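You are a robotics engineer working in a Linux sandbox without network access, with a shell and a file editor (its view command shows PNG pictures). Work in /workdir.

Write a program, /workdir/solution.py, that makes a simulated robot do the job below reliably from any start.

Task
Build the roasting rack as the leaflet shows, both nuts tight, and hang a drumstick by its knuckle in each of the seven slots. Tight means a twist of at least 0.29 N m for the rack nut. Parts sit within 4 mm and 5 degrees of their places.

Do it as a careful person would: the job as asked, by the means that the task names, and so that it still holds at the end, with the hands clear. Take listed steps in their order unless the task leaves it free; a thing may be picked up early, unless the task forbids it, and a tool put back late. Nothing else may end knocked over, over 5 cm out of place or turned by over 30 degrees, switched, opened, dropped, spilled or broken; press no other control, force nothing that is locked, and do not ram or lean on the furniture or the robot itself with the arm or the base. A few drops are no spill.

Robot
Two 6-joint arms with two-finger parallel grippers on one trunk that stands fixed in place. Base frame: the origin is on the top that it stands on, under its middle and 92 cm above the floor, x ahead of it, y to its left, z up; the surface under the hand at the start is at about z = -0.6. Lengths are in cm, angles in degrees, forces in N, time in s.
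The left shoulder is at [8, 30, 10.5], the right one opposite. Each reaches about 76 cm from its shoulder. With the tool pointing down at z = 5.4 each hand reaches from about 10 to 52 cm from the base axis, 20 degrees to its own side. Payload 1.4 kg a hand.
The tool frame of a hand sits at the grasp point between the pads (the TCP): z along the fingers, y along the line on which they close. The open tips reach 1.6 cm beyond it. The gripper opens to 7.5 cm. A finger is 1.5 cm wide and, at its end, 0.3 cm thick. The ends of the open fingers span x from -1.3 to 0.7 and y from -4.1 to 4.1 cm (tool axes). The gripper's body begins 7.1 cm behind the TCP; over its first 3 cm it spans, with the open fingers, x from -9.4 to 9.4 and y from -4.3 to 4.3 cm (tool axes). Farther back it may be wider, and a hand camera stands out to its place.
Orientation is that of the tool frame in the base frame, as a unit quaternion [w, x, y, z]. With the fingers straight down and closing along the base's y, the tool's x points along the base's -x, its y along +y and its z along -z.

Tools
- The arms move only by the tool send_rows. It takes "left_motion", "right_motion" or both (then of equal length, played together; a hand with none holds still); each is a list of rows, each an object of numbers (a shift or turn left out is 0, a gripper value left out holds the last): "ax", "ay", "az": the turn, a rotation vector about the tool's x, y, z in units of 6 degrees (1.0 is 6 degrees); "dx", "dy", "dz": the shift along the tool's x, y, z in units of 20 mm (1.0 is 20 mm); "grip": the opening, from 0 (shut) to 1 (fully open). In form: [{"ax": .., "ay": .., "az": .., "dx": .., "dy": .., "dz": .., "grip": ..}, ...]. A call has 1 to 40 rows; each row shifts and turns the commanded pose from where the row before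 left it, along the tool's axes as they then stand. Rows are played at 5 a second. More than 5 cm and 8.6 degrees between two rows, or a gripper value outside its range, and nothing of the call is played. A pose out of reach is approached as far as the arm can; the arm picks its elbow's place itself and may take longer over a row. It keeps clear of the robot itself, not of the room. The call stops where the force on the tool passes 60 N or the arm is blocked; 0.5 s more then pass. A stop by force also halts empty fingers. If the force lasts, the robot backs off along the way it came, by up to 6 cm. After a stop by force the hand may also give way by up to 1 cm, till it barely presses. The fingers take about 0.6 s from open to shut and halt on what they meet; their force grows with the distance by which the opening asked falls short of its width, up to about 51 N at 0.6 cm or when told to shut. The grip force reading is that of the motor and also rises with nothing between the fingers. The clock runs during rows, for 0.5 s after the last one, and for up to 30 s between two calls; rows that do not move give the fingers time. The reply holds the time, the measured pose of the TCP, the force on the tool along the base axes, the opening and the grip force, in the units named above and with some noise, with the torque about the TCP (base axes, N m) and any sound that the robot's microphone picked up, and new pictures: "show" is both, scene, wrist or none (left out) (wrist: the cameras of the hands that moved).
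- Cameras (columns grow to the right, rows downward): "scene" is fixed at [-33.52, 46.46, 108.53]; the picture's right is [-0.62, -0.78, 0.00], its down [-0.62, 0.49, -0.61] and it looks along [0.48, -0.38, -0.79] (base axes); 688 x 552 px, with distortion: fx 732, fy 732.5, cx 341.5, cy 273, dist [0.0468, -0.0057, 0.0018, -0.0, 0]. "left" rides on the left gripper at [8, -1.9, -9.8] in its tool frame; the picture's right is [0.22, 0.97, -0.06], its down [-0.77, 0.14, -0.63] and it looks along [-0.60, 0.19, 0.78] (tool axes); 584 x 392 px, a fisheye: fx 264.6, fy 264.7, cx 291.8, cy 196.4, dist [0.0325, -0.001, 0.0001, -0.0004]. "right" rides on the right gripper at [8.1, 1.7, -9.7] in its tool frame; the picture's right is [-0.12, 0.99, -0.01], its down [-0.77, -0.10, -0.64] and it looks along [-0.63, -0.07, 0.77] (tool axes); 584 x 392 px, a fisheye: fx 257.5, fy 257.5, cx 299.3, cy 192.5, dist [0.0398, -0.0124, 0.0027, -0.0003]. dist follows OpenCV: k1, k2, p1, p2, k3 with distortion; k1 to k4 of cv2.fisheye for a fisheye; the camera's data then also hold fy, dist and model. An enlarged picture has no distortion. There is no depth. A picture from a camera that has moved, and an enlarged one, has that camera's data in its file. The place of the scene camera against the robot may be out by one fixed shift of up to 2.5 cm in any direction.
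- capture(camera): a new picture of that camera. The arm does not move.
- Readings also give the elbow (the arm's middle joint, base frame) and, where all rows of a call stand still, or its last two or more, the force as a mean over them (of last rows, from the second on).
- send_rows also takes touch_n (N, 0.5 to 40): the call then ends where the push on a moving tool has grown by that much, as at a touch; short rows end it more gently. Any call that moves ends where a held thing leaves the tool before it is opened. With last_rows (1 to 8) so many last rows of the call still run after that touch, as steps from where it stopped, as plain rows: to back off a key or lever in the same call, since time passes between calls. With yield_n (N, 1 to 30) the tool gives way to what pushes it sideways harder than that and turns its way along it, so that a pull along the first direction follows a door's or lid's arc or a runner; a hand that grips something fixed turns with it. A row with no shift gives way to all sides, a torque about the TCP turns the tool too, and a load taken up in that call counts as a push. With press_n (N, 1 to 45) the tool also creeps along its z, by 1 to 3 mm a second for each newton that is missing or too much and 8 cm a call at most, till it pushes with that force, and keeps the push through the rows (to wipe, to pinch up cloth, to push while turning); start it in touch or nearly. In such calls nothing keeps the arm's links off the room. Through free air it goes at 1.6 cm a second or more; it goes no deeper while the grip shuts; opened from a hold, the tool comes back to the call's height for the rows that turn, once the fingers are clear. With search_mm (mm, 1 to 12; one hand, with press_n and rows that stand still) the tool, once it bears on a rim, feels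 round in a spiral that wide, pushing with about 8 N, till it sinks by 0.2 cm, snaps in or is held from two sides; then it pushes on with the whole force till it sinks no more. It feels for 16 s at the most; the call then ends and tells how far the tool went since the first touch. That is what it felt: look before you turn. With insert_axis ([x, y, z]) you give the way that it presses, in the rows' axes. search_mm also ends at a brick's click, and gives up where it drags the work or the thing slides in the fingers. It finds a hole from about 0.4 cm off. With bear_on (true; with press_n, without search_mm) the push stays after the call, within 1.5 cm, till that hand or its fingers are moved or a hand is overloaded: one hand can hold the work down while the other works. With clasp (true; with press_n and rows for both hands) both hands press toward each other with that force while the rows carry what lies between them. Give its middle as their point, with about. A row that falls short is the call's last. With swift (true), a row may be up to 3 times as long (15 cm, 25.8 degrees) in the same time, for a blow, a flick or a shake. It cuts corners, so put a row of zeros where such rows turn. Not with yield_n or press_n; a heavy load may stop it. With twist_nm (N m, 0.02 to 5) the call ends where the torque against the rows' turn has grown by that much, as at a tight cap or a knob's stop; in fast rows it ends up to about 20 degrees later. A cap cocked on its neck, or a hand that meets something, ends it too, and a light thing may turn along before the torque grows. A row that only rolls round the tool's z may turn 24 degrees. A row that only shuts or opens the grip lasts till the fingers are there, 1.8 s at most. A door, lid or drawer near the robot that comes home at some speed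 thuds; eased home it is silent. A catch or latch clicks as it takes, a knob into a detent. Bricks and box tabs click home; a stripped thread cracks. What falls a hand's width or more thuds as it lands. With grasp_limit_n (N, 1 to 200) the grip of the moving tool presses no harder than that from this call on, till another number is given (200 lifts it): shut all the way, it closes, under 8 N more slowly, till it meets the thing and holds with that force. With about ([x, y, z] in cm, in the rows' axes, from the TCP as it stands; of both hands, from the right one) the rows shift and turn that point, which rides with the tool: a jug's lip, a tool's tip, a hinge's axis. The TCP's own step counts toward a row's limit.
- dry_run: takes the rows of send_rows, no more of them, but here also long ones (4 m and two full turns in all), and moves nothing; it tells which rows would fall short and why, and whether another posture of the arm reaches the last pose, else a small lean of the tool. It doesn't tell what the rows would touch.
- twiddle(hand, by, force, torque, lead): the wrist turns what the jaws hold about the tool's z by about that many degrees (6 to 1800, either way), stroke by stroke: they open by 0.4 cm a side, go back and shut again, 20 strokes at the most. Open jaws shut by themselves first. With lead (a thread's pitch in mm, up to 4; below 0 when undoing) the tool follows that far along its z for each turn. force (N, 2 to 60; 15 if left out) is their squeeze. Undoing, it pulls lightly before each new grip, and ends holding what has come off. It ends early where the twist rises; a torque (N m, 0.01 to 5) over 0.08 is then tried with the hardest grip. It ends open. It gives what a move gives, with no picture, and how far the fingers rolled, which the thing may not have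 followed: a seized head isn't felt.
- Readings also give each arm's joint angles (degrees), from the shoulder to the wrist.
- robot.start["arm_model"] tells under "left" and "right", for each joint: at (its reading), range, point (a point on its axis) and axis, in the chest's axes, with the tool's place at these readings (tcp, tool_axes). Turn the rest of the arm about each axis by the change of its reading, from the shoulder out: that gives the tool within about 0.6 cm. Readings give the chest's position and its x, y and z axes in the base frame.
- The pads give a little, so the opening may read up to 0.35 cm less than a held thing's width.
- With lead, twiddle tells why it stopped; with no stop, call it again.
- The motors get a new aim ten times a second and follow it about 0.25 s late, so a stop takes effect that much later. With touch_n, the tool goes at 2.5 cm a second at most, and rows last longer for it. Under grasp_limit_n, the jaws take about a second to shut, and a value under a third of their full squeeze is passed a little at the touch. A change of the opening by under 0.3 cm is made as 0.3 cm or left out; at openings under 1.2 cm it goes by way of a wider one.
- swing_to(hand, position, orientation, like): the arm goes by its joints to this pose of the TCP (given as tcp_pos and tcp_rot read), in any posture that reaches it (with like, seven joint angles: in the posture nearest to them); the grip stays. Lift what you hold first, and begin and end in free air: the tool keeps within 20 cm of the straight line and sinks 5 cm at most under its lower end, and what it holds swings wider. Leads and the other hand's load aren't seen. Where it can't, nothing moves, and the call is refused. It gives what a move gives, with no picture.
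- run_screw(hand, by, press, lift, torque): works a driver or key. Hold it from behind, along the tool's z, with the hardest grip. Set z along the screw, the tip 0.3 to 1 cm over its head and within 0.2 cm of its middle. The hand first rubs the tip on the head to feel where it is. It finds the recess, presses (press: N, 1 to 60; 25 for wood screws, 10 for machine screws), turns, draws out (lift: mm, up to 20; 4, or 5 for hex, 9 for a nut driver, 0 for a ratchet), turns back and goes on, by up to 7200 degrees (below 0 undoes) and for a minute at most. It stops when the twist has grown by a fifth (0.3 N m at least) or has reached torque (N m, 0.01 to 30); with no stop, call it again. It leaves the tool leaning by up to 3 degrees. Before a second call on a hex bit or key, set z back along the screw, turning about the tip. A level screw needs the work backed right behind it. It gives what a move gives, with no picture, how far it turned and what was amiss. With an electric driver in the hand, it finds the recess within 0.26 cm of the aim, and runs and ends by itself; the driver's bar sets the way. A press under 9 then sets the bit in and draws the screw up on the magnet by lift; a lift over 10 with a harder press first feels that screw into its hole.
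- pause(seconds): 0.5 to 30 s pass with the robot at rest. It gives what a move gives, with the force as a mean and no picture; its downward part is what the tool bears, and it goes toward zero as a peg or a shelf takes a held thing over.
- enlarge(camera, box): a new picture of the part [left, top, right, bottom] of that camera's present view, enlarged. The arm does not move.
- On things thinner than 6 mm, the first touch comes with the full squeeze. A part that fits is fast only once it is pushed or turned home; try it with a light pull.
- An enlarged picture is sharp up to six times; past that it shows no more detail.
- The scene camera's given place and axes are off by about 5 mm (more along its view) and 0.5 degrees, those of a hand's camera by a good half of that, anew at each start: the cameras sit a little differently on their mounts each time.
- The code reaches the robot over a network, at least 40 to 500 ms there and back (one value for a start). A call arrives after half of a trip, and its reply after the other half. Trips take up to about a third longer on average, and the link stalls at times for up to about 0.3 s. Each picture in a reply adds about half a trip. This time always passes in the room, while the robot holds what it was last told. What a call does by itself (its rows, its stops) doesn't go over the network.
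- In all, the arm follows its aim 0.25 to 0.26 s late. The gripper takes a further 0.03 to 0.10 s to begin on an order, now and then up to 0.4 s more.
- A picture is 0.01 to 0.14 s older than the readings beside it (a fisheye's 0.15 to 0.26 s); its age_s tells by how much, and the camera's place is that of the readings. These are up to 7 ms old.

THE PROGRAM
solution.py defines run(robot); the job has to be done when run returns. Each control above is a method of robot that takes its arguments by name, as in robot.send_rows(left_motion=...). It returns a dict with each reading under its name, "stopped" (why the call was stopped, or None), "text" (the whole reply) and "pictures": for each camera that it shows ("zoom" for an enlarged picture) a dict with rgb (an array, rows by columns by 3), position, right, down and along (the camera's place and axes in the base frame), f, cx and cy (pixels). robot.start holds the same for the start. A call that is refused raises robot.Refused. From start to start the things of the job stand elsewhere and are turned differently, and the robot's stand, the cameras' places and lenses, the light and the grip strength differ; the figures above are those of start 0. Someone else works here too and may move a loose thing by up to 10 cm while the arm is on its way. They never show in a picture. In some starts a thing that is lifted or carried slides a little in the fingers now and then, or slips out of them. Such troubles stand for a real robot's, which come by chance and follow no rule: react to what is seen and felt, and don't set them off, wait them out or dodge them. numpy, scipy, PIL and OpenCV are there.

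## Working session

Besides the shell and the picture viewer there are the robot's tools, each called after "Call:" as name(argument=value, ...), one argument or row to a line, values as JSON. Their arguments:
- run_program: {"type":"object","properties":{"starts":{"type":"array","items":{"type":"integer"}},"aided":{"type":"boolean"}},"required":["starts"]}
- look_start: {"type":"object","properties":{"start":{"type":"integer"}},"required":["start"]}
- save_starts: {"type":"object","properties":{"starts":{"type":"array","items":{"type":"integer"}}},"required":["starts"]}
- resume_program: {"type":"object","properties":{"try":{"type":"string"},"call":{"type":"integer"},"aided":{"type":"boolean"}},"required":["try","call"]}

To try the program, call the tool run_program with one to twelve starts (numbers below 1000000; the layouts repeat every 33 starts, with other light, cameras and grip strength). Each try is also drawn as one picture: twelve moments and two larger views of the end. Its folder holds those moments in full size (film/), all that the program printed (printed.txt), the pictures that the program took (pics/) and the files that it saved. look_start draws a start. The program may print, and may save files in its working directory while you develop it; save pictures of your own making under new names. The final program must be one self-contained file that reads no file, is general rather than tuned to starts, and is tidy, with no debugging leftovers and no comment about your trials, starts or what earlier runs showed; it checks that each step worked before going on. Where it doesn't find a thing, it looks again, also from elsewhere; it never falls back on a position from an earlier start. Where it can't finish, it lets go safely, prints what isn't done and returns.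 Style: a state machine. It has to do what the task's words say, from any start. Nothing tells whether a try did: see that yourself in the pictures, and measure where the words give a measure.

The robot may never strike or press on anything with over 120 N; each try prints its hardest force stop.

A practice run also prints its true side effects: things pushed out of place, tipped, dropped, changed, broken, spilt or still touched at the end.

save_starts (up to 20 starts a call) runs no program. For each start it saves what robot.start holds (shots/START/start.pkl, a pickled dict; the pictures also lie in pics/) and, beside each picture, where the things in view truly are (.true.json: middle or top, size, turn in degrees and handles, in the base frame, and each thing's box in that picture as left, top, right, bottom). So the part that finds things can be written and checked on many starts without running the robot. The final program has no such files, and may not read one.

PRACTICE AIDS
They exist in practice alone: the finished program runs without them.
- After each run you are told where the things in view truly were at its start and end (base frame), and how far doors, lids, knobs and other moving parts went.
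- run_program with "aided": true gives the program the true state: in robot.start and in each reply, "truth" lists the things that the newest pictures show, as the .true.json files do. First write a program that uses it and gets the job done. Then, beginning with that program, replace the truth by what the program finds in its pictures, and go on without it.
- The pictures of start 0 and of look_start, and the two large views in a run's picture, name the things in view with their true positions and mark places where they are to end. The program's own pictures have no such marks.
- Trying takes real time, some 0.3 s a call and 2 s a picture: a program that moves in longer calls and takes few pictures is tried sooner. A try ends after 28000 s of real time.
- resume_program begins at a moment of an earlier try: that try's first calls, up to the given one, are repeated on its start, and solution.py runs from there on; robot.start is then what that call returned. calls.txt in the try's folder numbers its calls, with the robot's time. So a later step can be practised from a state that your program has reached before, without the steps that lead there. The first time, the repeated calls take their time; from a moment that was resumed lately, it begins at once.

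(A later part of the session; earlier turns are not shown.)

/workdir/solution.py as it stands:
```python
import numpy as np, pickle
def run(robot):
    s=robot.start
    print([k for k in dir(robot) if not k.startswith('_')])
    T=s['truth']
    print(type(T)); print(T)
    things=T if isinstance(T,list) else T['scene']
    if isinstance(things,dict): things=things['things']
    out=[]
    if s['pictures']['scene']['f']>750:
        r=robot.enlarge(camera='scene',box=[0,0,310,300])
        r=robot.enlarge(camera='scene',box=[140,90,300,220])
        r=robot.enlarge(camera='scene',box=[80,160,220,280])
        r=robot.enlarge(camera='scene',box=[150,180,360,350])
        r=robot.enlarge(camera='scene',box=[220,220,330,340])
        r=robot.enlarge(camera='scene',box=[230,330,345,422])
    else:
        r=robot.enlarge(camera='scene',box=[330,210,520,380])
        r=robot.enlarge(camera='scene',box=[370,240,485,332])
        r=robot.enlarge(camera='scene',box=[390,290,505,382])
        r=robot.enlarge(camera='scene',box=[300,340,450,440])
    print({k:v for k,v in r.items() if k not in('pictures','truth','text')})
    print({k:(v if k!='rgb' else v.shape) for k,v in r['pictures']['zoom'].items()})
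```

View /tmp/a.png

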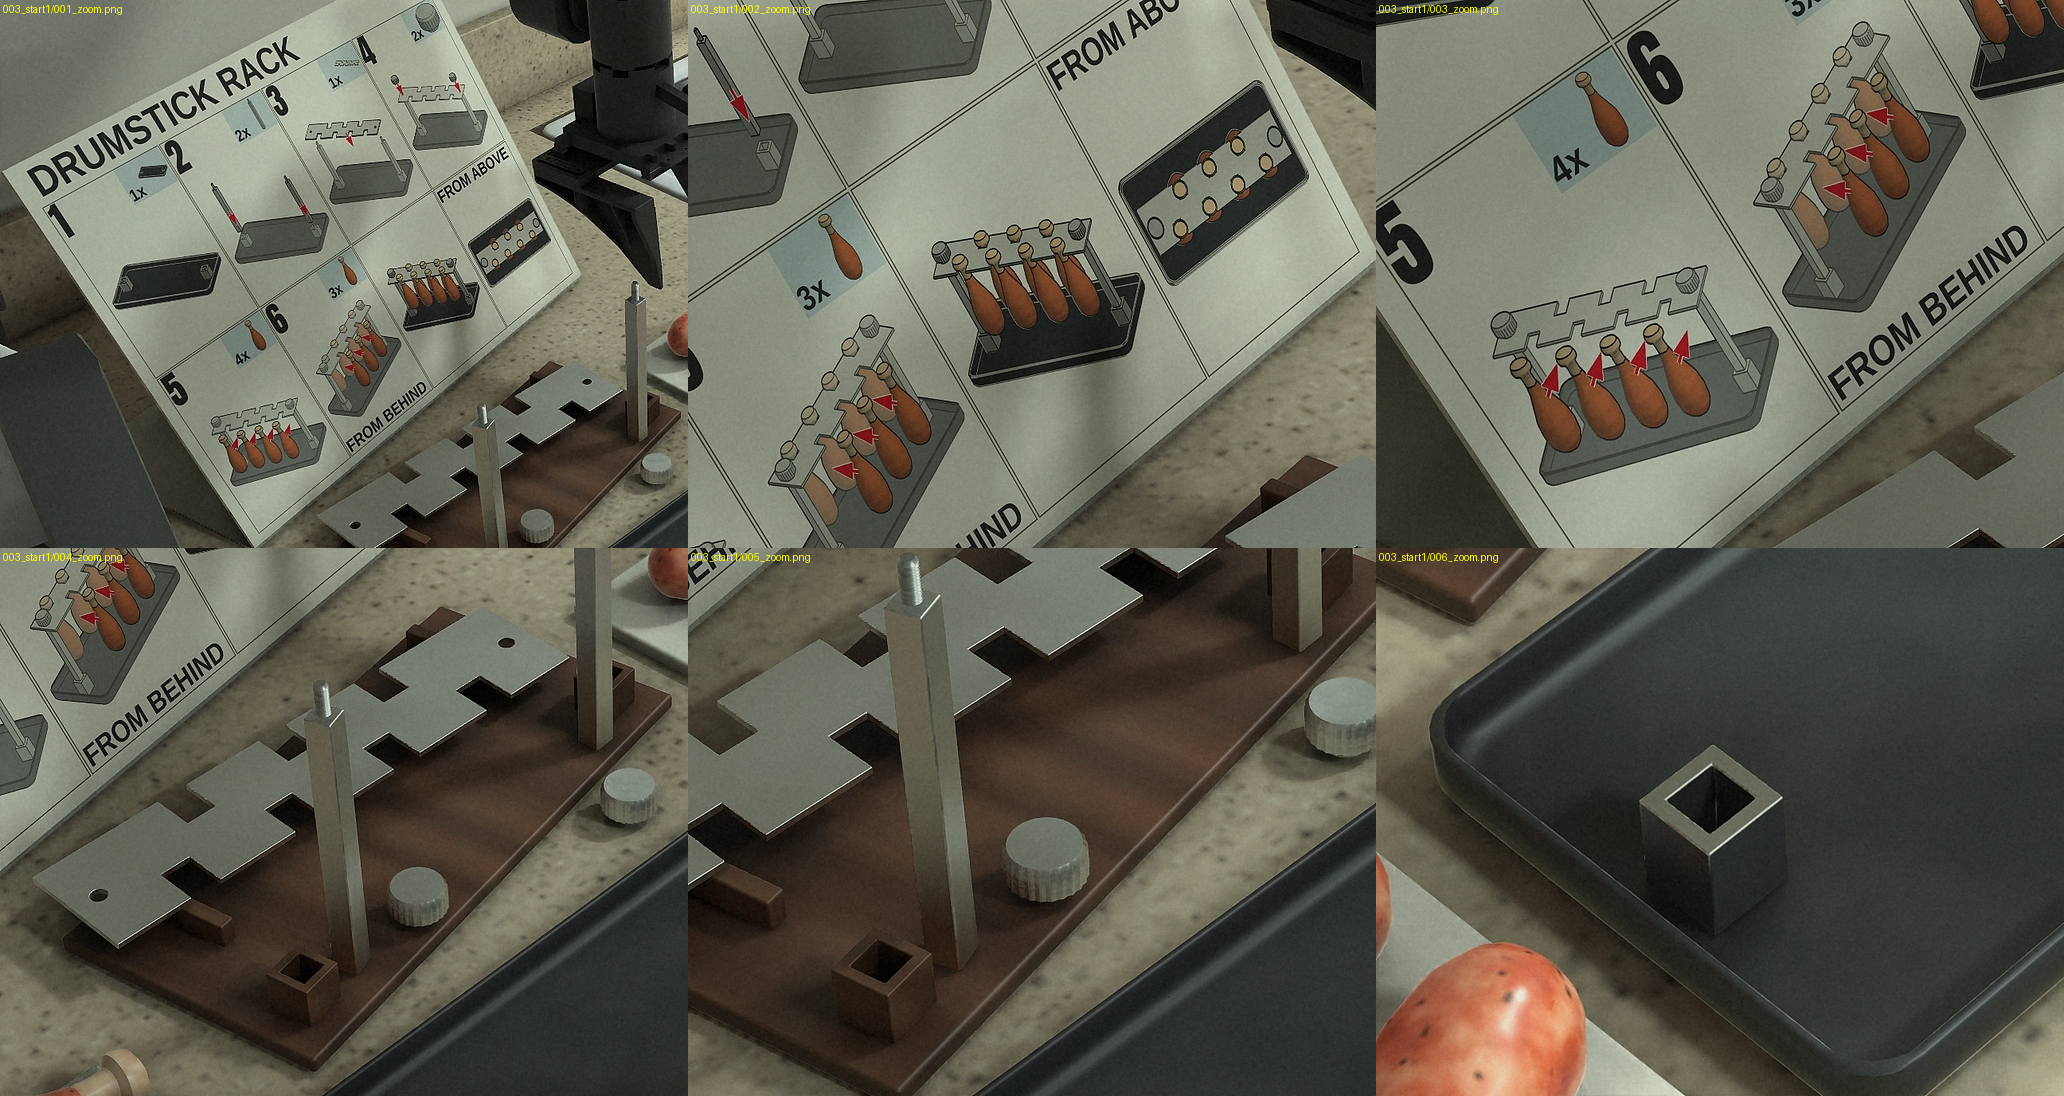

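View /tmp/m.png

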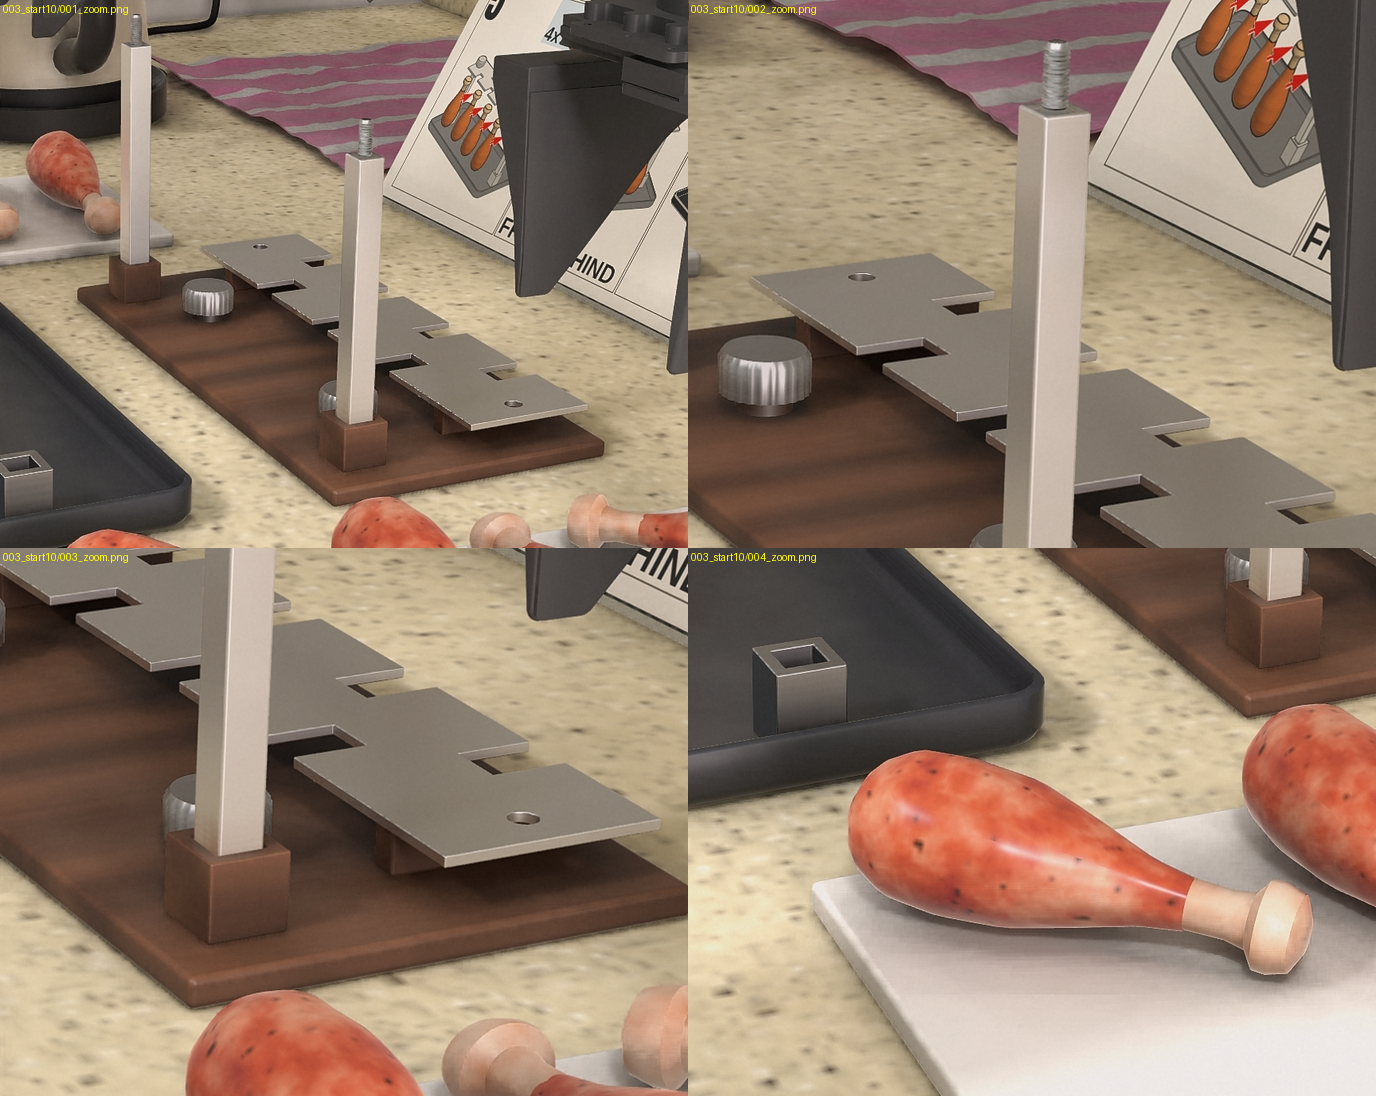

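```bash
cd /workdir; cat > v.py <<'E'
import pickle,numpy as np,json
from scipy.spatial.transform import Rotation as Ro
np.set_printoptions(precision=3,suppress=True,linewidth=150)
for i in (0,2,22):
  s=pickle.load(open(f'shots/{i}/start.pkl','rb'))
  for h in('left','right'):
    m=s['arm_model'][h]
    P=np.array(m['point']);A=np.array(m['axis']);at=np.array(m['at']);t=np.array(m['tcp']);X=np.array(m['tool_axes'])
    ref=np.array([0,0,0,90,90,90,0.])
    for j in range(7):
        if j==2: continue
        R=Ro.from_rotvec(A[j]/np.linalg.norm(A[j])*np.radians(ref[j]-at[j])).as_matrix();c=P[j].copy()
        P[j+1:]=(P[j+1:]-c)@R.T+c;A[j+1:]=A[j+1:]@R.T;t=R@(t-c)+c;X=X@R.T
    print(i,h,at,P[[0,1,3,4,5,6]].round(2).tolist(),t,X.round(3).tolist())
for i in range(33):
    T={}
    for c in ('scene','left','right'):
        for t in json.load(open(f'shots/{i}/pics/000_{c}.true.json'))['things']:
            T[(t['name'],tuple(t['centre']))]=t
    g=lambda n:[t for t in T.values() if t['name']==n]
    s=pickle.load(open(f'shots/{i}/start.pkl','rb'))
    o=[]
    for h in('left','right'):
        q=s[h+'_tcp_rot'];R=Ro.from_quat(q[1:]+q[:1]).as_matrix();p=s['pictures'][h]
        o.append(f"{(R.T@(p['position']-s[h+'_tcp_pos'])).round(1)} {(R.T@p['along']).round(2)} {p['f']:.0f}")
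    print(i,*o,'K',[t['centre'][:2] for t in g('kettle')],'D',*[f"{t['centre'][0]:.0f},{t['centre'][1]:.0f}" for t in g('chicken drumstick')])
E
python3 v.py
```

```text
0 left [ 0.58 24.99  0.   73.56 82.07 89.54  0.53] [[6.0, 30.0, -4.09], [8.0, 30.0, -0.0], [8.0, 30.0, 26.4], [32.5, 30.0, 32.4], [36.45, 30.01, 25.0], [32.5, 30.0, 21.47]] [28.1   30.003  8.37 ] [[-1.0, -0.0, 0.0], [-0.0, 1.0, 0.0], [-0.0, 0.0, -1.0]]
0 right [ 0.57 25.47  0.   73.81 81.73 89.56  0.59] [[6.0, -30.0, -4.09], [8.0, -30.0, -0.0], [8.0, -30.0, 26.4], [32.5, -30.0, 32.4], [36.45, -30.0, 25.0], [32.49, -30.0, 21.47]] [ 28.104 -30.007   8.372] [[-1.0, 0.0, -0.0], [0.0, 1.0, 0.0], [0.0, -0.0, -1.0]]
2 left [-35.86   1.18   0.    91.46  86.93  89.53 -35.74] [[6.0, 30.0, -4.09], [8.0, 30.0, 0.0], [8.0, 30.0, 26.41], [32.5, 30.0, 32.4], [36.45, 29.99, 25.0], [32.49, 30.0, 21.47]] [28.102 29.998  8.377] [[-1.0, 0.0, 0.0], [0.0, 1.0, -0.0], [-0.0, -0.0, -1.0]]
2 right [ 0.54 25.53  0.   68.79 87.1  89.64  0.23] [[6.0, -30.0, -4.09], [8.0, -30.0, 0.0], [8.0, -30.0, 26.41], [32.5, -30.0, 32.4], [36.44, -30.01, 25.01], [32.5, -30.0, 21.48]] [ 28.093 -30.005   8.374] [[-1.0, 0.0, -0.0], [0.0, 1.0, 0.0], [0.0, 0.0, -1.0]]
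22 left [ 11.08   3.52   0.   100.4   76.41  89.58  10.99] [[6.0, 30.0, -4.09], [8.0, 29.99, 0.0], [8.0, 30.0, 26.4], [32.5, 30.0, 32.4], [36.45, 30.0, 25.0], [32.5, 30.01, 21.47]] [28.101 29.999  8.369] [[-1.0, -0.0, 0.0], [-0.0, 1.0, -0.0], [-0.0, -0.0, -1.0]]
22 right [-56.49   2.16   0.   102.73  74.88  90.35 -56.56] [[6.0, -30.0, -4.09], [8.01, -30.0, 0.0], [7.99, -30.0, 26.4], [32.5, -29.99, 32.41], [36.44, -30.0, 25.01], [32.49, -30.0, 21.48]] [ 28.091 -30.007   8.373] [[-1.0, 0.0, 0.0], [0.0, 1.0, -0.0], [-0.0, -0.0, -1.0]]
0 [ 8.1 -1.8 -9.8] [-0.6   0.19  0.78] 265 [ 8.2  1.7 -9.7] [-0.63 -0.07  0.77] 258 K [] D 19,29 26,30 33,28 19,-22 27,-24 34,-23 42,-24
1 [ 8.1 -1.5 -9.9] [-0.65  0.12  0.75] 271 [ 7.9  1.6 -9.6] [-0.63 -0.14  0.76] 253 K [[40.9, 34.2]] D 20,10 27,11 35,10 21,-37 28,-37 35,-36 42,-36
2 [ 8.6 -1.5 -9.8] [-0.59  0.09  0.81] 239 [ 7.6  1.4 -9.5] [-0.6  -0.18  0.78] 252 K [[35.9, 33.0]] D 15,9 22,10 29,11 21,-43 28,-43 35,-43 42,-43
3 [ 8.  -1.  -9.6] [-0.71  0.13  0.69] 262 [ 8.   1.  -9.6] [-0.64 -0.19  0.75] 250 K [] D 21,19 30,21 38,18 17,-31 24,-32 32,-32 39,-33
4 [ 8.4 -1.7 -9.8] [-0.6  0.1  0.8] 268 [ 8.5  2.1 -9.8] [-0.57 -0.19  0.8 ] 272 K [] D 27,24 34,22 43,20 22,-27 29,-29 35,-30 45,-29
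5 [ 7.6 -1.2 -9.7] [-0.62  0.19  0.76] 250 [ 7.8  1.  -9.5] [-0.66 -0.1   0.74] 263 K [] D 21,26 28,27 36,28 20,-27 29,-24 36,-25 43,-24
6 [ 8.6 -1.  -9.7] [-0.58  0.15  0.8 ] 266 [ 8.2  1.9 -9.7] [-0.64 -0.08  0.76] 252 K [] D 22,16 29,16 36,19 26,-40 33,-36 39,-35 47,-30
7 [ 8.4 -1.8 -9.7] [-0.62  0.1   0.78] 245 [  8.1   1.1 -10. ] [-0.58 -0.14  0.8 ] 250 K [[38.6, 35.6]] D 19,13 26,14 33,14 19,-38 26,-38 33,-38 40,-38
8 [ 7.9 -2.  -9.7] [-0.6   0.08  0.8 ] 262 [  8.7   1.7 -10. ] [-0.7  -0.1   0.71] 257 K [[46.2, 36.6]] D 19,18 26,17 34,16 16,-34 23,-35 30,-36 37,-38
9 [ 7.7 -1.8 -9.5] [-0.7   0.11  0.71] 254 [  8.7   1.4 -10. ] [-0.58 -0.19  0.8 ] 254 K [[31.4, 34.4]] D 10,10 17,10 24,11 21,-40 28,-39 35,-38 42,-36
10 [ 8.  -1.2 -9.5] [-0.61  0.18  0.77] 258 [ 8.1  1.6 -9.6] [-0.63 -0.07  0.78] 253 K [] D 27,20 35,22 41,20 27,-27 34,-29 39,-30 46,-29
11 [ 8.1 -1.2 -9.8] [-0.6   0.11  0.8 ] 272 [ 7.8  1.7 -9.7] [-0.71 -0.1   0.7 ] 254 K [[47.0, 31.4]] D 23,10 32,12 38,9 18,-42 26,-41 31,-38 39,-41
12 [ 8.2 -1.3 -9.7] [-0.57  0.15  0.81] 269 [ 8.5  1.3 -9.8] [-0.56 -0.18  0.81] 257 K [] D 22,24 30,24 36,22 18,-26 26,-26 33,-27 40,-27
13 [ 7.4 -1.7 -9.5] [-0.66  0.18  0.73] 276 [ 7.8  1.8 -9.6] [-0.64 -0.1   0.76] 248 K [] D 21,24 28,24 36,24 20,-28 27,-30 36,-31 44,-32
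14 [  8.   -1.8 -10. ] [-0.63  0.2   0.75] 248 [ 8.   1.7 -9.4] [-0.67 -0.18  0.72] 245 K [[35.6, 37.6]] D 18,12 24,14 29,14 29,-36 38,-34 44,-34 49,-33
15 [  8.2  -1.9 -10. ] [-0.62  0.07  0.78] 279 [ 8.5  1.1 -9.5] [-0.7  -0.12  0.7 ] 249 K [[45.1, 26.5]] D 21,7 28,7 35,6 15,-42 22,-43 30,-44 37,-45
16 [ 7.8 -1.9 -9.9] [-0.68  0.08  0.73] 282 [ 7.8  2.  -9.5] [-0.62 -0.18  0.76] 248 K [] D 22,8 30,8 37,7 18,-44 25,-45 32,-45 39,-45
17 [ 8.7 -1.9 -9.9] [-0.66  0.09  0.75] 263 [ 8.6  1.4 -9.9] [-0.67 -0.16  0.72] 263 K [[31.9, 35.2]] D 16,8 22,10 30,13 22,-42 32,-42 38,-39 47,-39
18 [  8.3  -1.9 -10. ] [-0.6   0.05  0.8 ] 255 [ 7.6  1.2 -9.5] [-0.64 -0.17  0.75] 248 K [] D 19,18 26,20 35,18 19,-31 26,-32 33,-33 40,-34
19 [ 8.  -1.4 -9.9] [-0.7   0.13  0.7 ] 281 [ 7.8  1.5 -9.7] [-0.65 -0.15  0.74] 254 K [] D 22,16 26,18 35,17 28,-34 35,-35 43,-34 49,-33
20 [ 8.6 -1.8 -9.9] [-0.68  0.13  0.72] 257 [ 7.7  1.4 -9.5] [-0.69 -0.09  0.71] 244 K [] D 20,16 27,18 34,19 25,-33 30,-32 39,-31 47,-30
21 [ 8.  -2.  -9.7] [-0.6   0.12  0.79] 256 [ 8.7  1.1 -9.9] [-0.66 -0.09  0.74] 270 K [] D 19,18 27,18 34,19 33,-33 38,-33 45,-29 52,-29
22 [ 8.8 -1.  -9.9] [-0.63  0.16  0.76] 271 [ 8.4  1.1 -9.6] [-0.65 -0.08  0.75] 261 K [[45.1, 30.7]] D 23,11 32,12 38,10 17,-41 25,-41 34,-44 41,-44
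23 [ 7.8 -2.  -9.7] [-0.71  0.09  0.7 ] 270 [ 7.8  1.4 -9.5] [-0.58 -0.16  0.8 ] 252 K [[36.3, 47.5]] D 18,23 26,25 33,26 24,-26 31,-26 38,-24 44,-24
24 [ 8.5 -1.1 -9.7] [-0.64  0.16  0.75] 259 [  8.    1.5 -10. ] [-0.68 -0.17  0.72] 282 K [] D 23,1 31,4 37,4 30,-45 38,-44 47,-43 54,-40
25 [  8.6  -1.9 -10. ] [-0.6   0.12  0.79] 246 [ 7.8  2.  -9.5] [-0.69 -0.11  0.72] 279 K [] D 19,20 27,19 35,18 17,-27 23,-30 30,-32 38,-30
26 [  7.9  -1.8 -10.1] [-0.57  0.15  0.81] 252 [ 8.1  1.4 -9.7] [-0.66 -0.21  0.72] 246 K [] D 22,6 28,4 36,10 27,-45 33,-46 41,-45 49,-44
27 [ 8.3 -1.9 -9.9] [-0.68  0.12  0.73] 273 [ 8.2  2.1 -9.9] [-0.59 -0.17  0.79] 248 K [[51.8, 39.0]] D 27,23 34,18 41,20 20,-29 27,-30 34,-31 40,-32
28 [ 8.3 -1.9 -9.8] [-0.67  0.15  0.72] 267 [ 7.9  1.4 -9.4] [-0.59 -0.11  0.8 ] 260 K [] D 24,23 30,22 38,23 22,-28 31,-28 36,-28 42,-26
29 [ 8.4 -1.3 -9.7] [-0.69  0.17  0.7 ] 273 [ 8.2  2.  -9.8] [-0.59 -0.12  0.8 ] 253 K [] D 19,15 26,17 31,19 28,-31 37,-30 42,-31 52,-24
30 [ 8.  -1.8 -9.8] [-0.56  0.18  0.81] 272 [ 8.4  1.8 -9.7] [-0.66 -0.09  0.75] 261 K [] D 23,25 31,24 38,24 21,-28 28,-28 36,-28 44,-28
31 [ 7.8 -1.3 -9.9] [-0.61  0.09  0.79] 273 [ 7.5  1.4 -9.4] [-0.67 -0.08  0.74] 275 K [[40.2, 33.6]] D 21,10 28,11 35,12 26,-40 33,-38 39,-37 48,-39
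32 [ 8.2 -1.4 -9.9] [-0.62  0.2   0.76] 262 [ 7.9  1.1 -9.5] [-0.66 -0.21  0.72] 250 K [[45.2, 13.8]] D 22,-6 28,-7 36,-6 18,-59 25,-58 32,-58 40,-58
```

```bash
mkdir -p /workdir/src; cd /workdir; cat > src/kin.py <<'E'
import math

import cv2
import numpy as np
from scipy import ndimage, optimize
from scipy.spatial.transform import Rotation

# ---------------------------------------------------------------- geometry
X, Y, Z = np.eye(3)
DOWN = np.diag([-1.0, 1.0, -1.0])


def unit(v):
    v = np.asarray(v, float)
    return v / np.maximum(np.linalg.norm(v, axis=-1, keepdims=True), 1e-12)


def norm(v):
    return float(np.linalg.norm(v))


def turn(rotvec):
    """Rotation matrix of a rotation vector in degrees."""
    return cv2.Rodrigues(np.radians(np.asarray(rotvec, float)))[0]


def turn_of(R):
    return np.degrees(Rotation.from_matrix(R[:3, :3]).as_rotvec())


def pose(R=np.eye(3), p=(0, 0, 0)):
    T = np.eye(4)
    T[:3, :3], T[:3, 3] = R[:3, :3], p
    return T


def inv(T):
    return pose(T[:3, :3].T, -T[:3, :3].T @ T[:3, 3])


def apply(T, points):
    return np.asarray(points, float) @ T[:3, :3].T + T[:3, 3]


def shifted(T, d):
    return pose(T, T[:3, 3] + d)


def wrap(angle, period=360.0):
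    return (angle + period / 2) % period - period / 2


def heading(v):
    return math.degrees(math.atan2(v[1], v[0]))


# -------------------------------------------------------------- kinematics
UPPER, FORE, FORE_RISE = 26.4, math.hypot(24.5, 6.0), math.degrees(math.atan2(6.0, 24.5))
WRIST_DROP, WRIST_TO_TCP = 7.4, np.array([4.4, 0.0, 16.63])
SIDE = {"left": 1.0, "right": -1.0}
LOW = np.array([-145.0, -85.0, 4.0, -88.0, -88.0, -118.0])
HIGH = np.array([145.0, 115.0, 172.0, 88.0, 88.0, 118.0])


def foot(hand):
    return np.array([6.0, 30.0 * SIDE[hand], 10.5])


def chain(hand, q):
    """Frames at the six joints and the tool, for angles (azimuth, shoulder, elbow, pitch, sway, roll)."""
    steps = ((foot(hand), Z * q[0]), ((2, 0, 0), Y * q[1]), ((0, 0, UPPER), Y * (q[2] - 90)),
             ((24.5, 0, 6), Y * (q[3] - 90)), ((0, 0, -WRIST_DROP), X * q[4]), ((0, 0, 0), Z * q[5]))
    T, frames = np.eye(4), []
    for offset, rotvec in steps:
        T = T @ pose(turn(rotvec), offset)
        frames.append(T)
    return frames + [T @ pose(DOWN, DOWN @ WRIST_TO_TCP)]


def forward(hand, q):
    return chain(hand, q)[-1]


def inverse(hand, T):
    """Joint angles for a tool pose, whatever the limits; None beyond the arm's length."""
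    w = apply(T, -WRIST_TO_TCP) - foot(hand)
    azimuth = heading(w)
    M = turn(-Z * azimuth) @ T[:3, :3] @ DOWN
    pitch = math.atan2(M[0, 2], M[2, 2])
    sway, roll = -math.asin(np.clip(M[1, 2], -1, 1)), math.atan2(M[1, 0], M[1, 1])
    r = math.hypot(w[0], w[1]) - 2 + WRIST_DROP * math.sin(pitch)
    h = w[2] + WRIST_DROP * math.cos(pitch)
    cosine = (r * r + h * h - UPPER ** 2 - FORE ** 2) / (2 * UPPER * FORE)
    if abs(cosine) > 0.985:
        return None
    bend = math.acos(cosine)
    shoulder = math.degrees(math.atan2(r, h) - math.atan2(FORE * math.sin(bend), UPPER + FORE * cosine))
    elbow = math.degrees(bend) + FORE_RISE
    return np.array([azimuth, shoulder, elbow, math.degrees(pitch) + 180 - shoulder - elbow,
                     math.degrees(sway), math.degrees(roll)])


def slack(hand, T):
    """Degrees left to the nearest joint limit at this pose; below zero where it is out of reach."""
    q = inverse(hand, T)
    return -90.0 if q is None else float(min((q - LOW).min(), (HIGH - q).min()))


def read_pose(reply, hand):
    w, x, y, z = reply[hand + "_tcp_rot"]
    return pose(Rotation.from_quat([x, y, z, w]).as_matrix(), reply[hand + "_tcp_pos"])


def read_joints(reply, hand):
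    j, s = reply[hand + "_joint angles"], SIDE[hand]
    return np.array([-s * j[0], j[1], j[3], j[4], s * (j[5] - 90), s * j[6]])


def row_between(A, B):
    D = inv(A) @ B
    return dict(zip(("ax", "ay", "az", "dx", "dy", "dz"), map(float, (*turn_of(D) / 6, *D[:3, 3] / 2))))


def line(A, B, step=4.0, step_deg=7.0):
    w, d = turn_of(A[:3, :3].T @ B[:3, :3]), B[:3, 3] - A[:3, 3]
    n = max(1, math.ceil(norm(d) / step), math.ceil(norm(w) / step_deg))
    return [pose(A[:3, :3] @ turn(w * k / n), A[:3, 3] + d * k / n) for k in range(1, n + 1)]
E
cat > src/rec.py <<'E'

import pickle as _pk, time as _tm
np.set_printoptions(precision=2, suppress=True, linewidth=200)
class Rec:
    def __init__(s, robot):
        s.r = robot; s.start = robot.start; s.Refused = robot.Refused; s.log = [('start', {}, s.strip(robot.start))]
    def strip(s, r):
        o = dict(r); o['pictures'] = {c: {k: v for k, v in p.items() if k != 'rgb'} for c, p in (r.get('pictures') or {}).items()}
        return o
    def __getattr__(s, n):
        def f(**k):
            t = _tm.time(); r = getattr(s.r, n)(**k); o = s.strip(r); o['wall'] = _tm.time() - t
            s.log.append((n, k, o)); return r
        return f
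    def save(s):
        _pk.dump(s.log, open('log.pkl', 'wb'))
E
cat > src/e1.py <<'E'

def run(robot):
    robot = Rec(robot); out=open('out.txt','w')
    def P(*a): print(*a,file=out,flush=True)
    try:
        h='right'
        r=robot.start
        C=read_pose(r,h); P('fk',forward(h,read_joints(r,h))[:3,3],C[:3,3],inverse(h,C),read_joints(r,h))
        def show(tag,r):
            T=read_pose(r,h); P(tag,'t',r['clock'],'err',T[:3,3]-C[:3,3],turn_of(T[:3,:3]@C[:3,:3].T),'dq',inverse(h,T)-inverse(h,C),'F',r[h+'_wrist_force'],r[h+'_ft_torque'],r['stopped'],round(robot.log[-1][2]['wall'],2))
        def go(T,tag,**k):
            nonlocal C
            L=[C]+line(C,T); rows=[row_between(a,b) for a,b in zip(L,L[1:])]
            r=robot.send_rows(**{h+'_motion':rows},**k); C=T; show(tag,r); return r
        r=go(C,'zero'); P(r['text'])
        go(shifted(C,[-8,0,0]),'x-8')
        for i in range(3): go(C,'zero')
        go(shifted(C,[0,-5,0]),'y-5')
        for i in range(2): go(C,'zero')
        for d in (Y,-Y,X,-X,Z,-Z):
            for i in range(8): go(shifted(C,d*0.1),str(d))
        for sg in (1,-1):
          for i in range(5): go(C@pose(turn(Z*sg*1)),'roll')
        for sg in (1,-1):
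          for i in range(5): go(C@pose(turn(X*sg*1)),'ax')
        r=robot.pause(seconds=1); show('pause',r); P(r['text'])
        r=robot.dry_run(right_motion=[dict(dz=-10)]); P(r['text'])
        r=robot.capture(camera='right'); P(r['text'], list(r))
        r=robot.enlarge(camera='right',box=[150,50,450,250]); P(r['text'], robot.log[-1][2]['pictures'])
        r=robot.enlarge(camera='right',box=[180,140,280,207]); P(r['text'], robot.log[-1][2]['pictures'])
        r=robot.enlarge(camera='right',box=[0,0,584,392]); P(r['text'], robot.log[-1][2]['pictures'])
        r=robot.enlarge(camera='right',box=[400,0,584,130]); P(r['text'], robot.log[-1][2]['pictures'])
        r=robot.enlarge(camera='right',box=[250,0,350,200]); P(r['text'], robot.log[-1][2]['pictures'])
        r=robot.send_rows(right_motion=[dict(grip=0)],show='wrist'); P(r['text'])
    finally:
        robot.save()
E
cat src/kin.py src/rec.py src/e1.py > solution.py
```

```text
(no output)
```

Call:
run_program(
  starts=[0],
)

```text
start 0: the program ran to its end; ended at 65 s after 85 calls; force stops 0; side effects: none; picture: runs/004_start0/film.png
truly, at the start (base frame, cm): drip tray middle [19.9, 4.0, 0.8], turned -86.0 degrees; rack post middle [35.7, 14.2, 7.4], turned 99.0 degrees; rack post middle [40.1, -5.6, 7.4], turned 109.0 degrees; slotted rail middle [44.0, 5.9, 1.4], turned 98.0 degrees; chicken drumstick middle [19.0, 28.9, 1.7], turned -3.0 degrees; chicken drumstick middle [26.0, 29.9, 1.7], turned -157.0 degrees; chicken drumstick middle [33.1, 27.6, 1.7], turned -6.0 degrees; chicken drumstick middle [18.7, -21.8, 1.8], turned -28.0 degrees; chicken drumstick middle [27.4, -24.1, 1.8], turned 166.0 degrees; chicken drumstick middle [34.1, -22.9, 1.8], turned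 -168.0 degrees; chicken drumstick middle [42.5, -24.4, 1.8], turned -156.0 degrees; rack nut middle [35.1, 6.3, 1.0], turned -66.0 degrees; rack nut middle [36.4, 0.5, 1.0], turned 43.0 degrees; long chicken board middle [31.5, -22.6, -0.2], turned -93.0 degrees; short chicken board middle [26.0, 28.3, -0.3], turned -86.0 degrees; front left burner knob middle [26.5, -43.4, 0.1], turned to 0.0 degrees (shut 0.0, open 180.0)
truly, at the end (base frame, cm): drip tray middle [19.9, 4.0, 0.8], turned -86.0 degrees; rack post middle [35.7, 14.2, 7.4], turned 99.0 degrees; rack post middle [40.1, -5.6, 7.4], turned 109.0 degrees; slotted rail middle [44.0, 5.9, 1.4], turned 98.0 degrees; chicken drumstick middle [19.0, 28.9, 1.7], turned -3.0 degrees; chicken drumstick middle [26.0, 29.9, 1.7], turned -157.0 degrees; chicken drumstick middle [33.1, 27.6, 1.7], turned -6.0 degrees; chicken drumstick middle [18.7, -21.8, 1.8], turned -28.0 degrees; chicken drumstick middle [27.4, -24.1, 1.8], turned 166.0 degrees; chicken drumstick middle [34.1, -22.9, 1.8], turned -168.0 degrees; chicken drumstick middle [42.5, -24.4, 1.8], turned -156.0 degrees; rack nut middle [35.1, 6.3, 1.0], turned -66.0 degrees; rack nut middle [36.4, 0.5, 1.0], turned 43.0 degrees; front left burner knob middle [26.5, -43.4, 0.1], turned to 0.0 degrees (shut 0.0, open 180.0); long chicken board middle [31.5, -22.6, -0.2], turned -93.0 degrees; short chicken board middle [26.0, 28.3, -0.3], turned -86.0 degrees
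truly, parts that move: front left burner knob turns from 0 (shut) to 180 (open) degrees: 0 at the start, 0 to 0 on the way, 0 at the end
```

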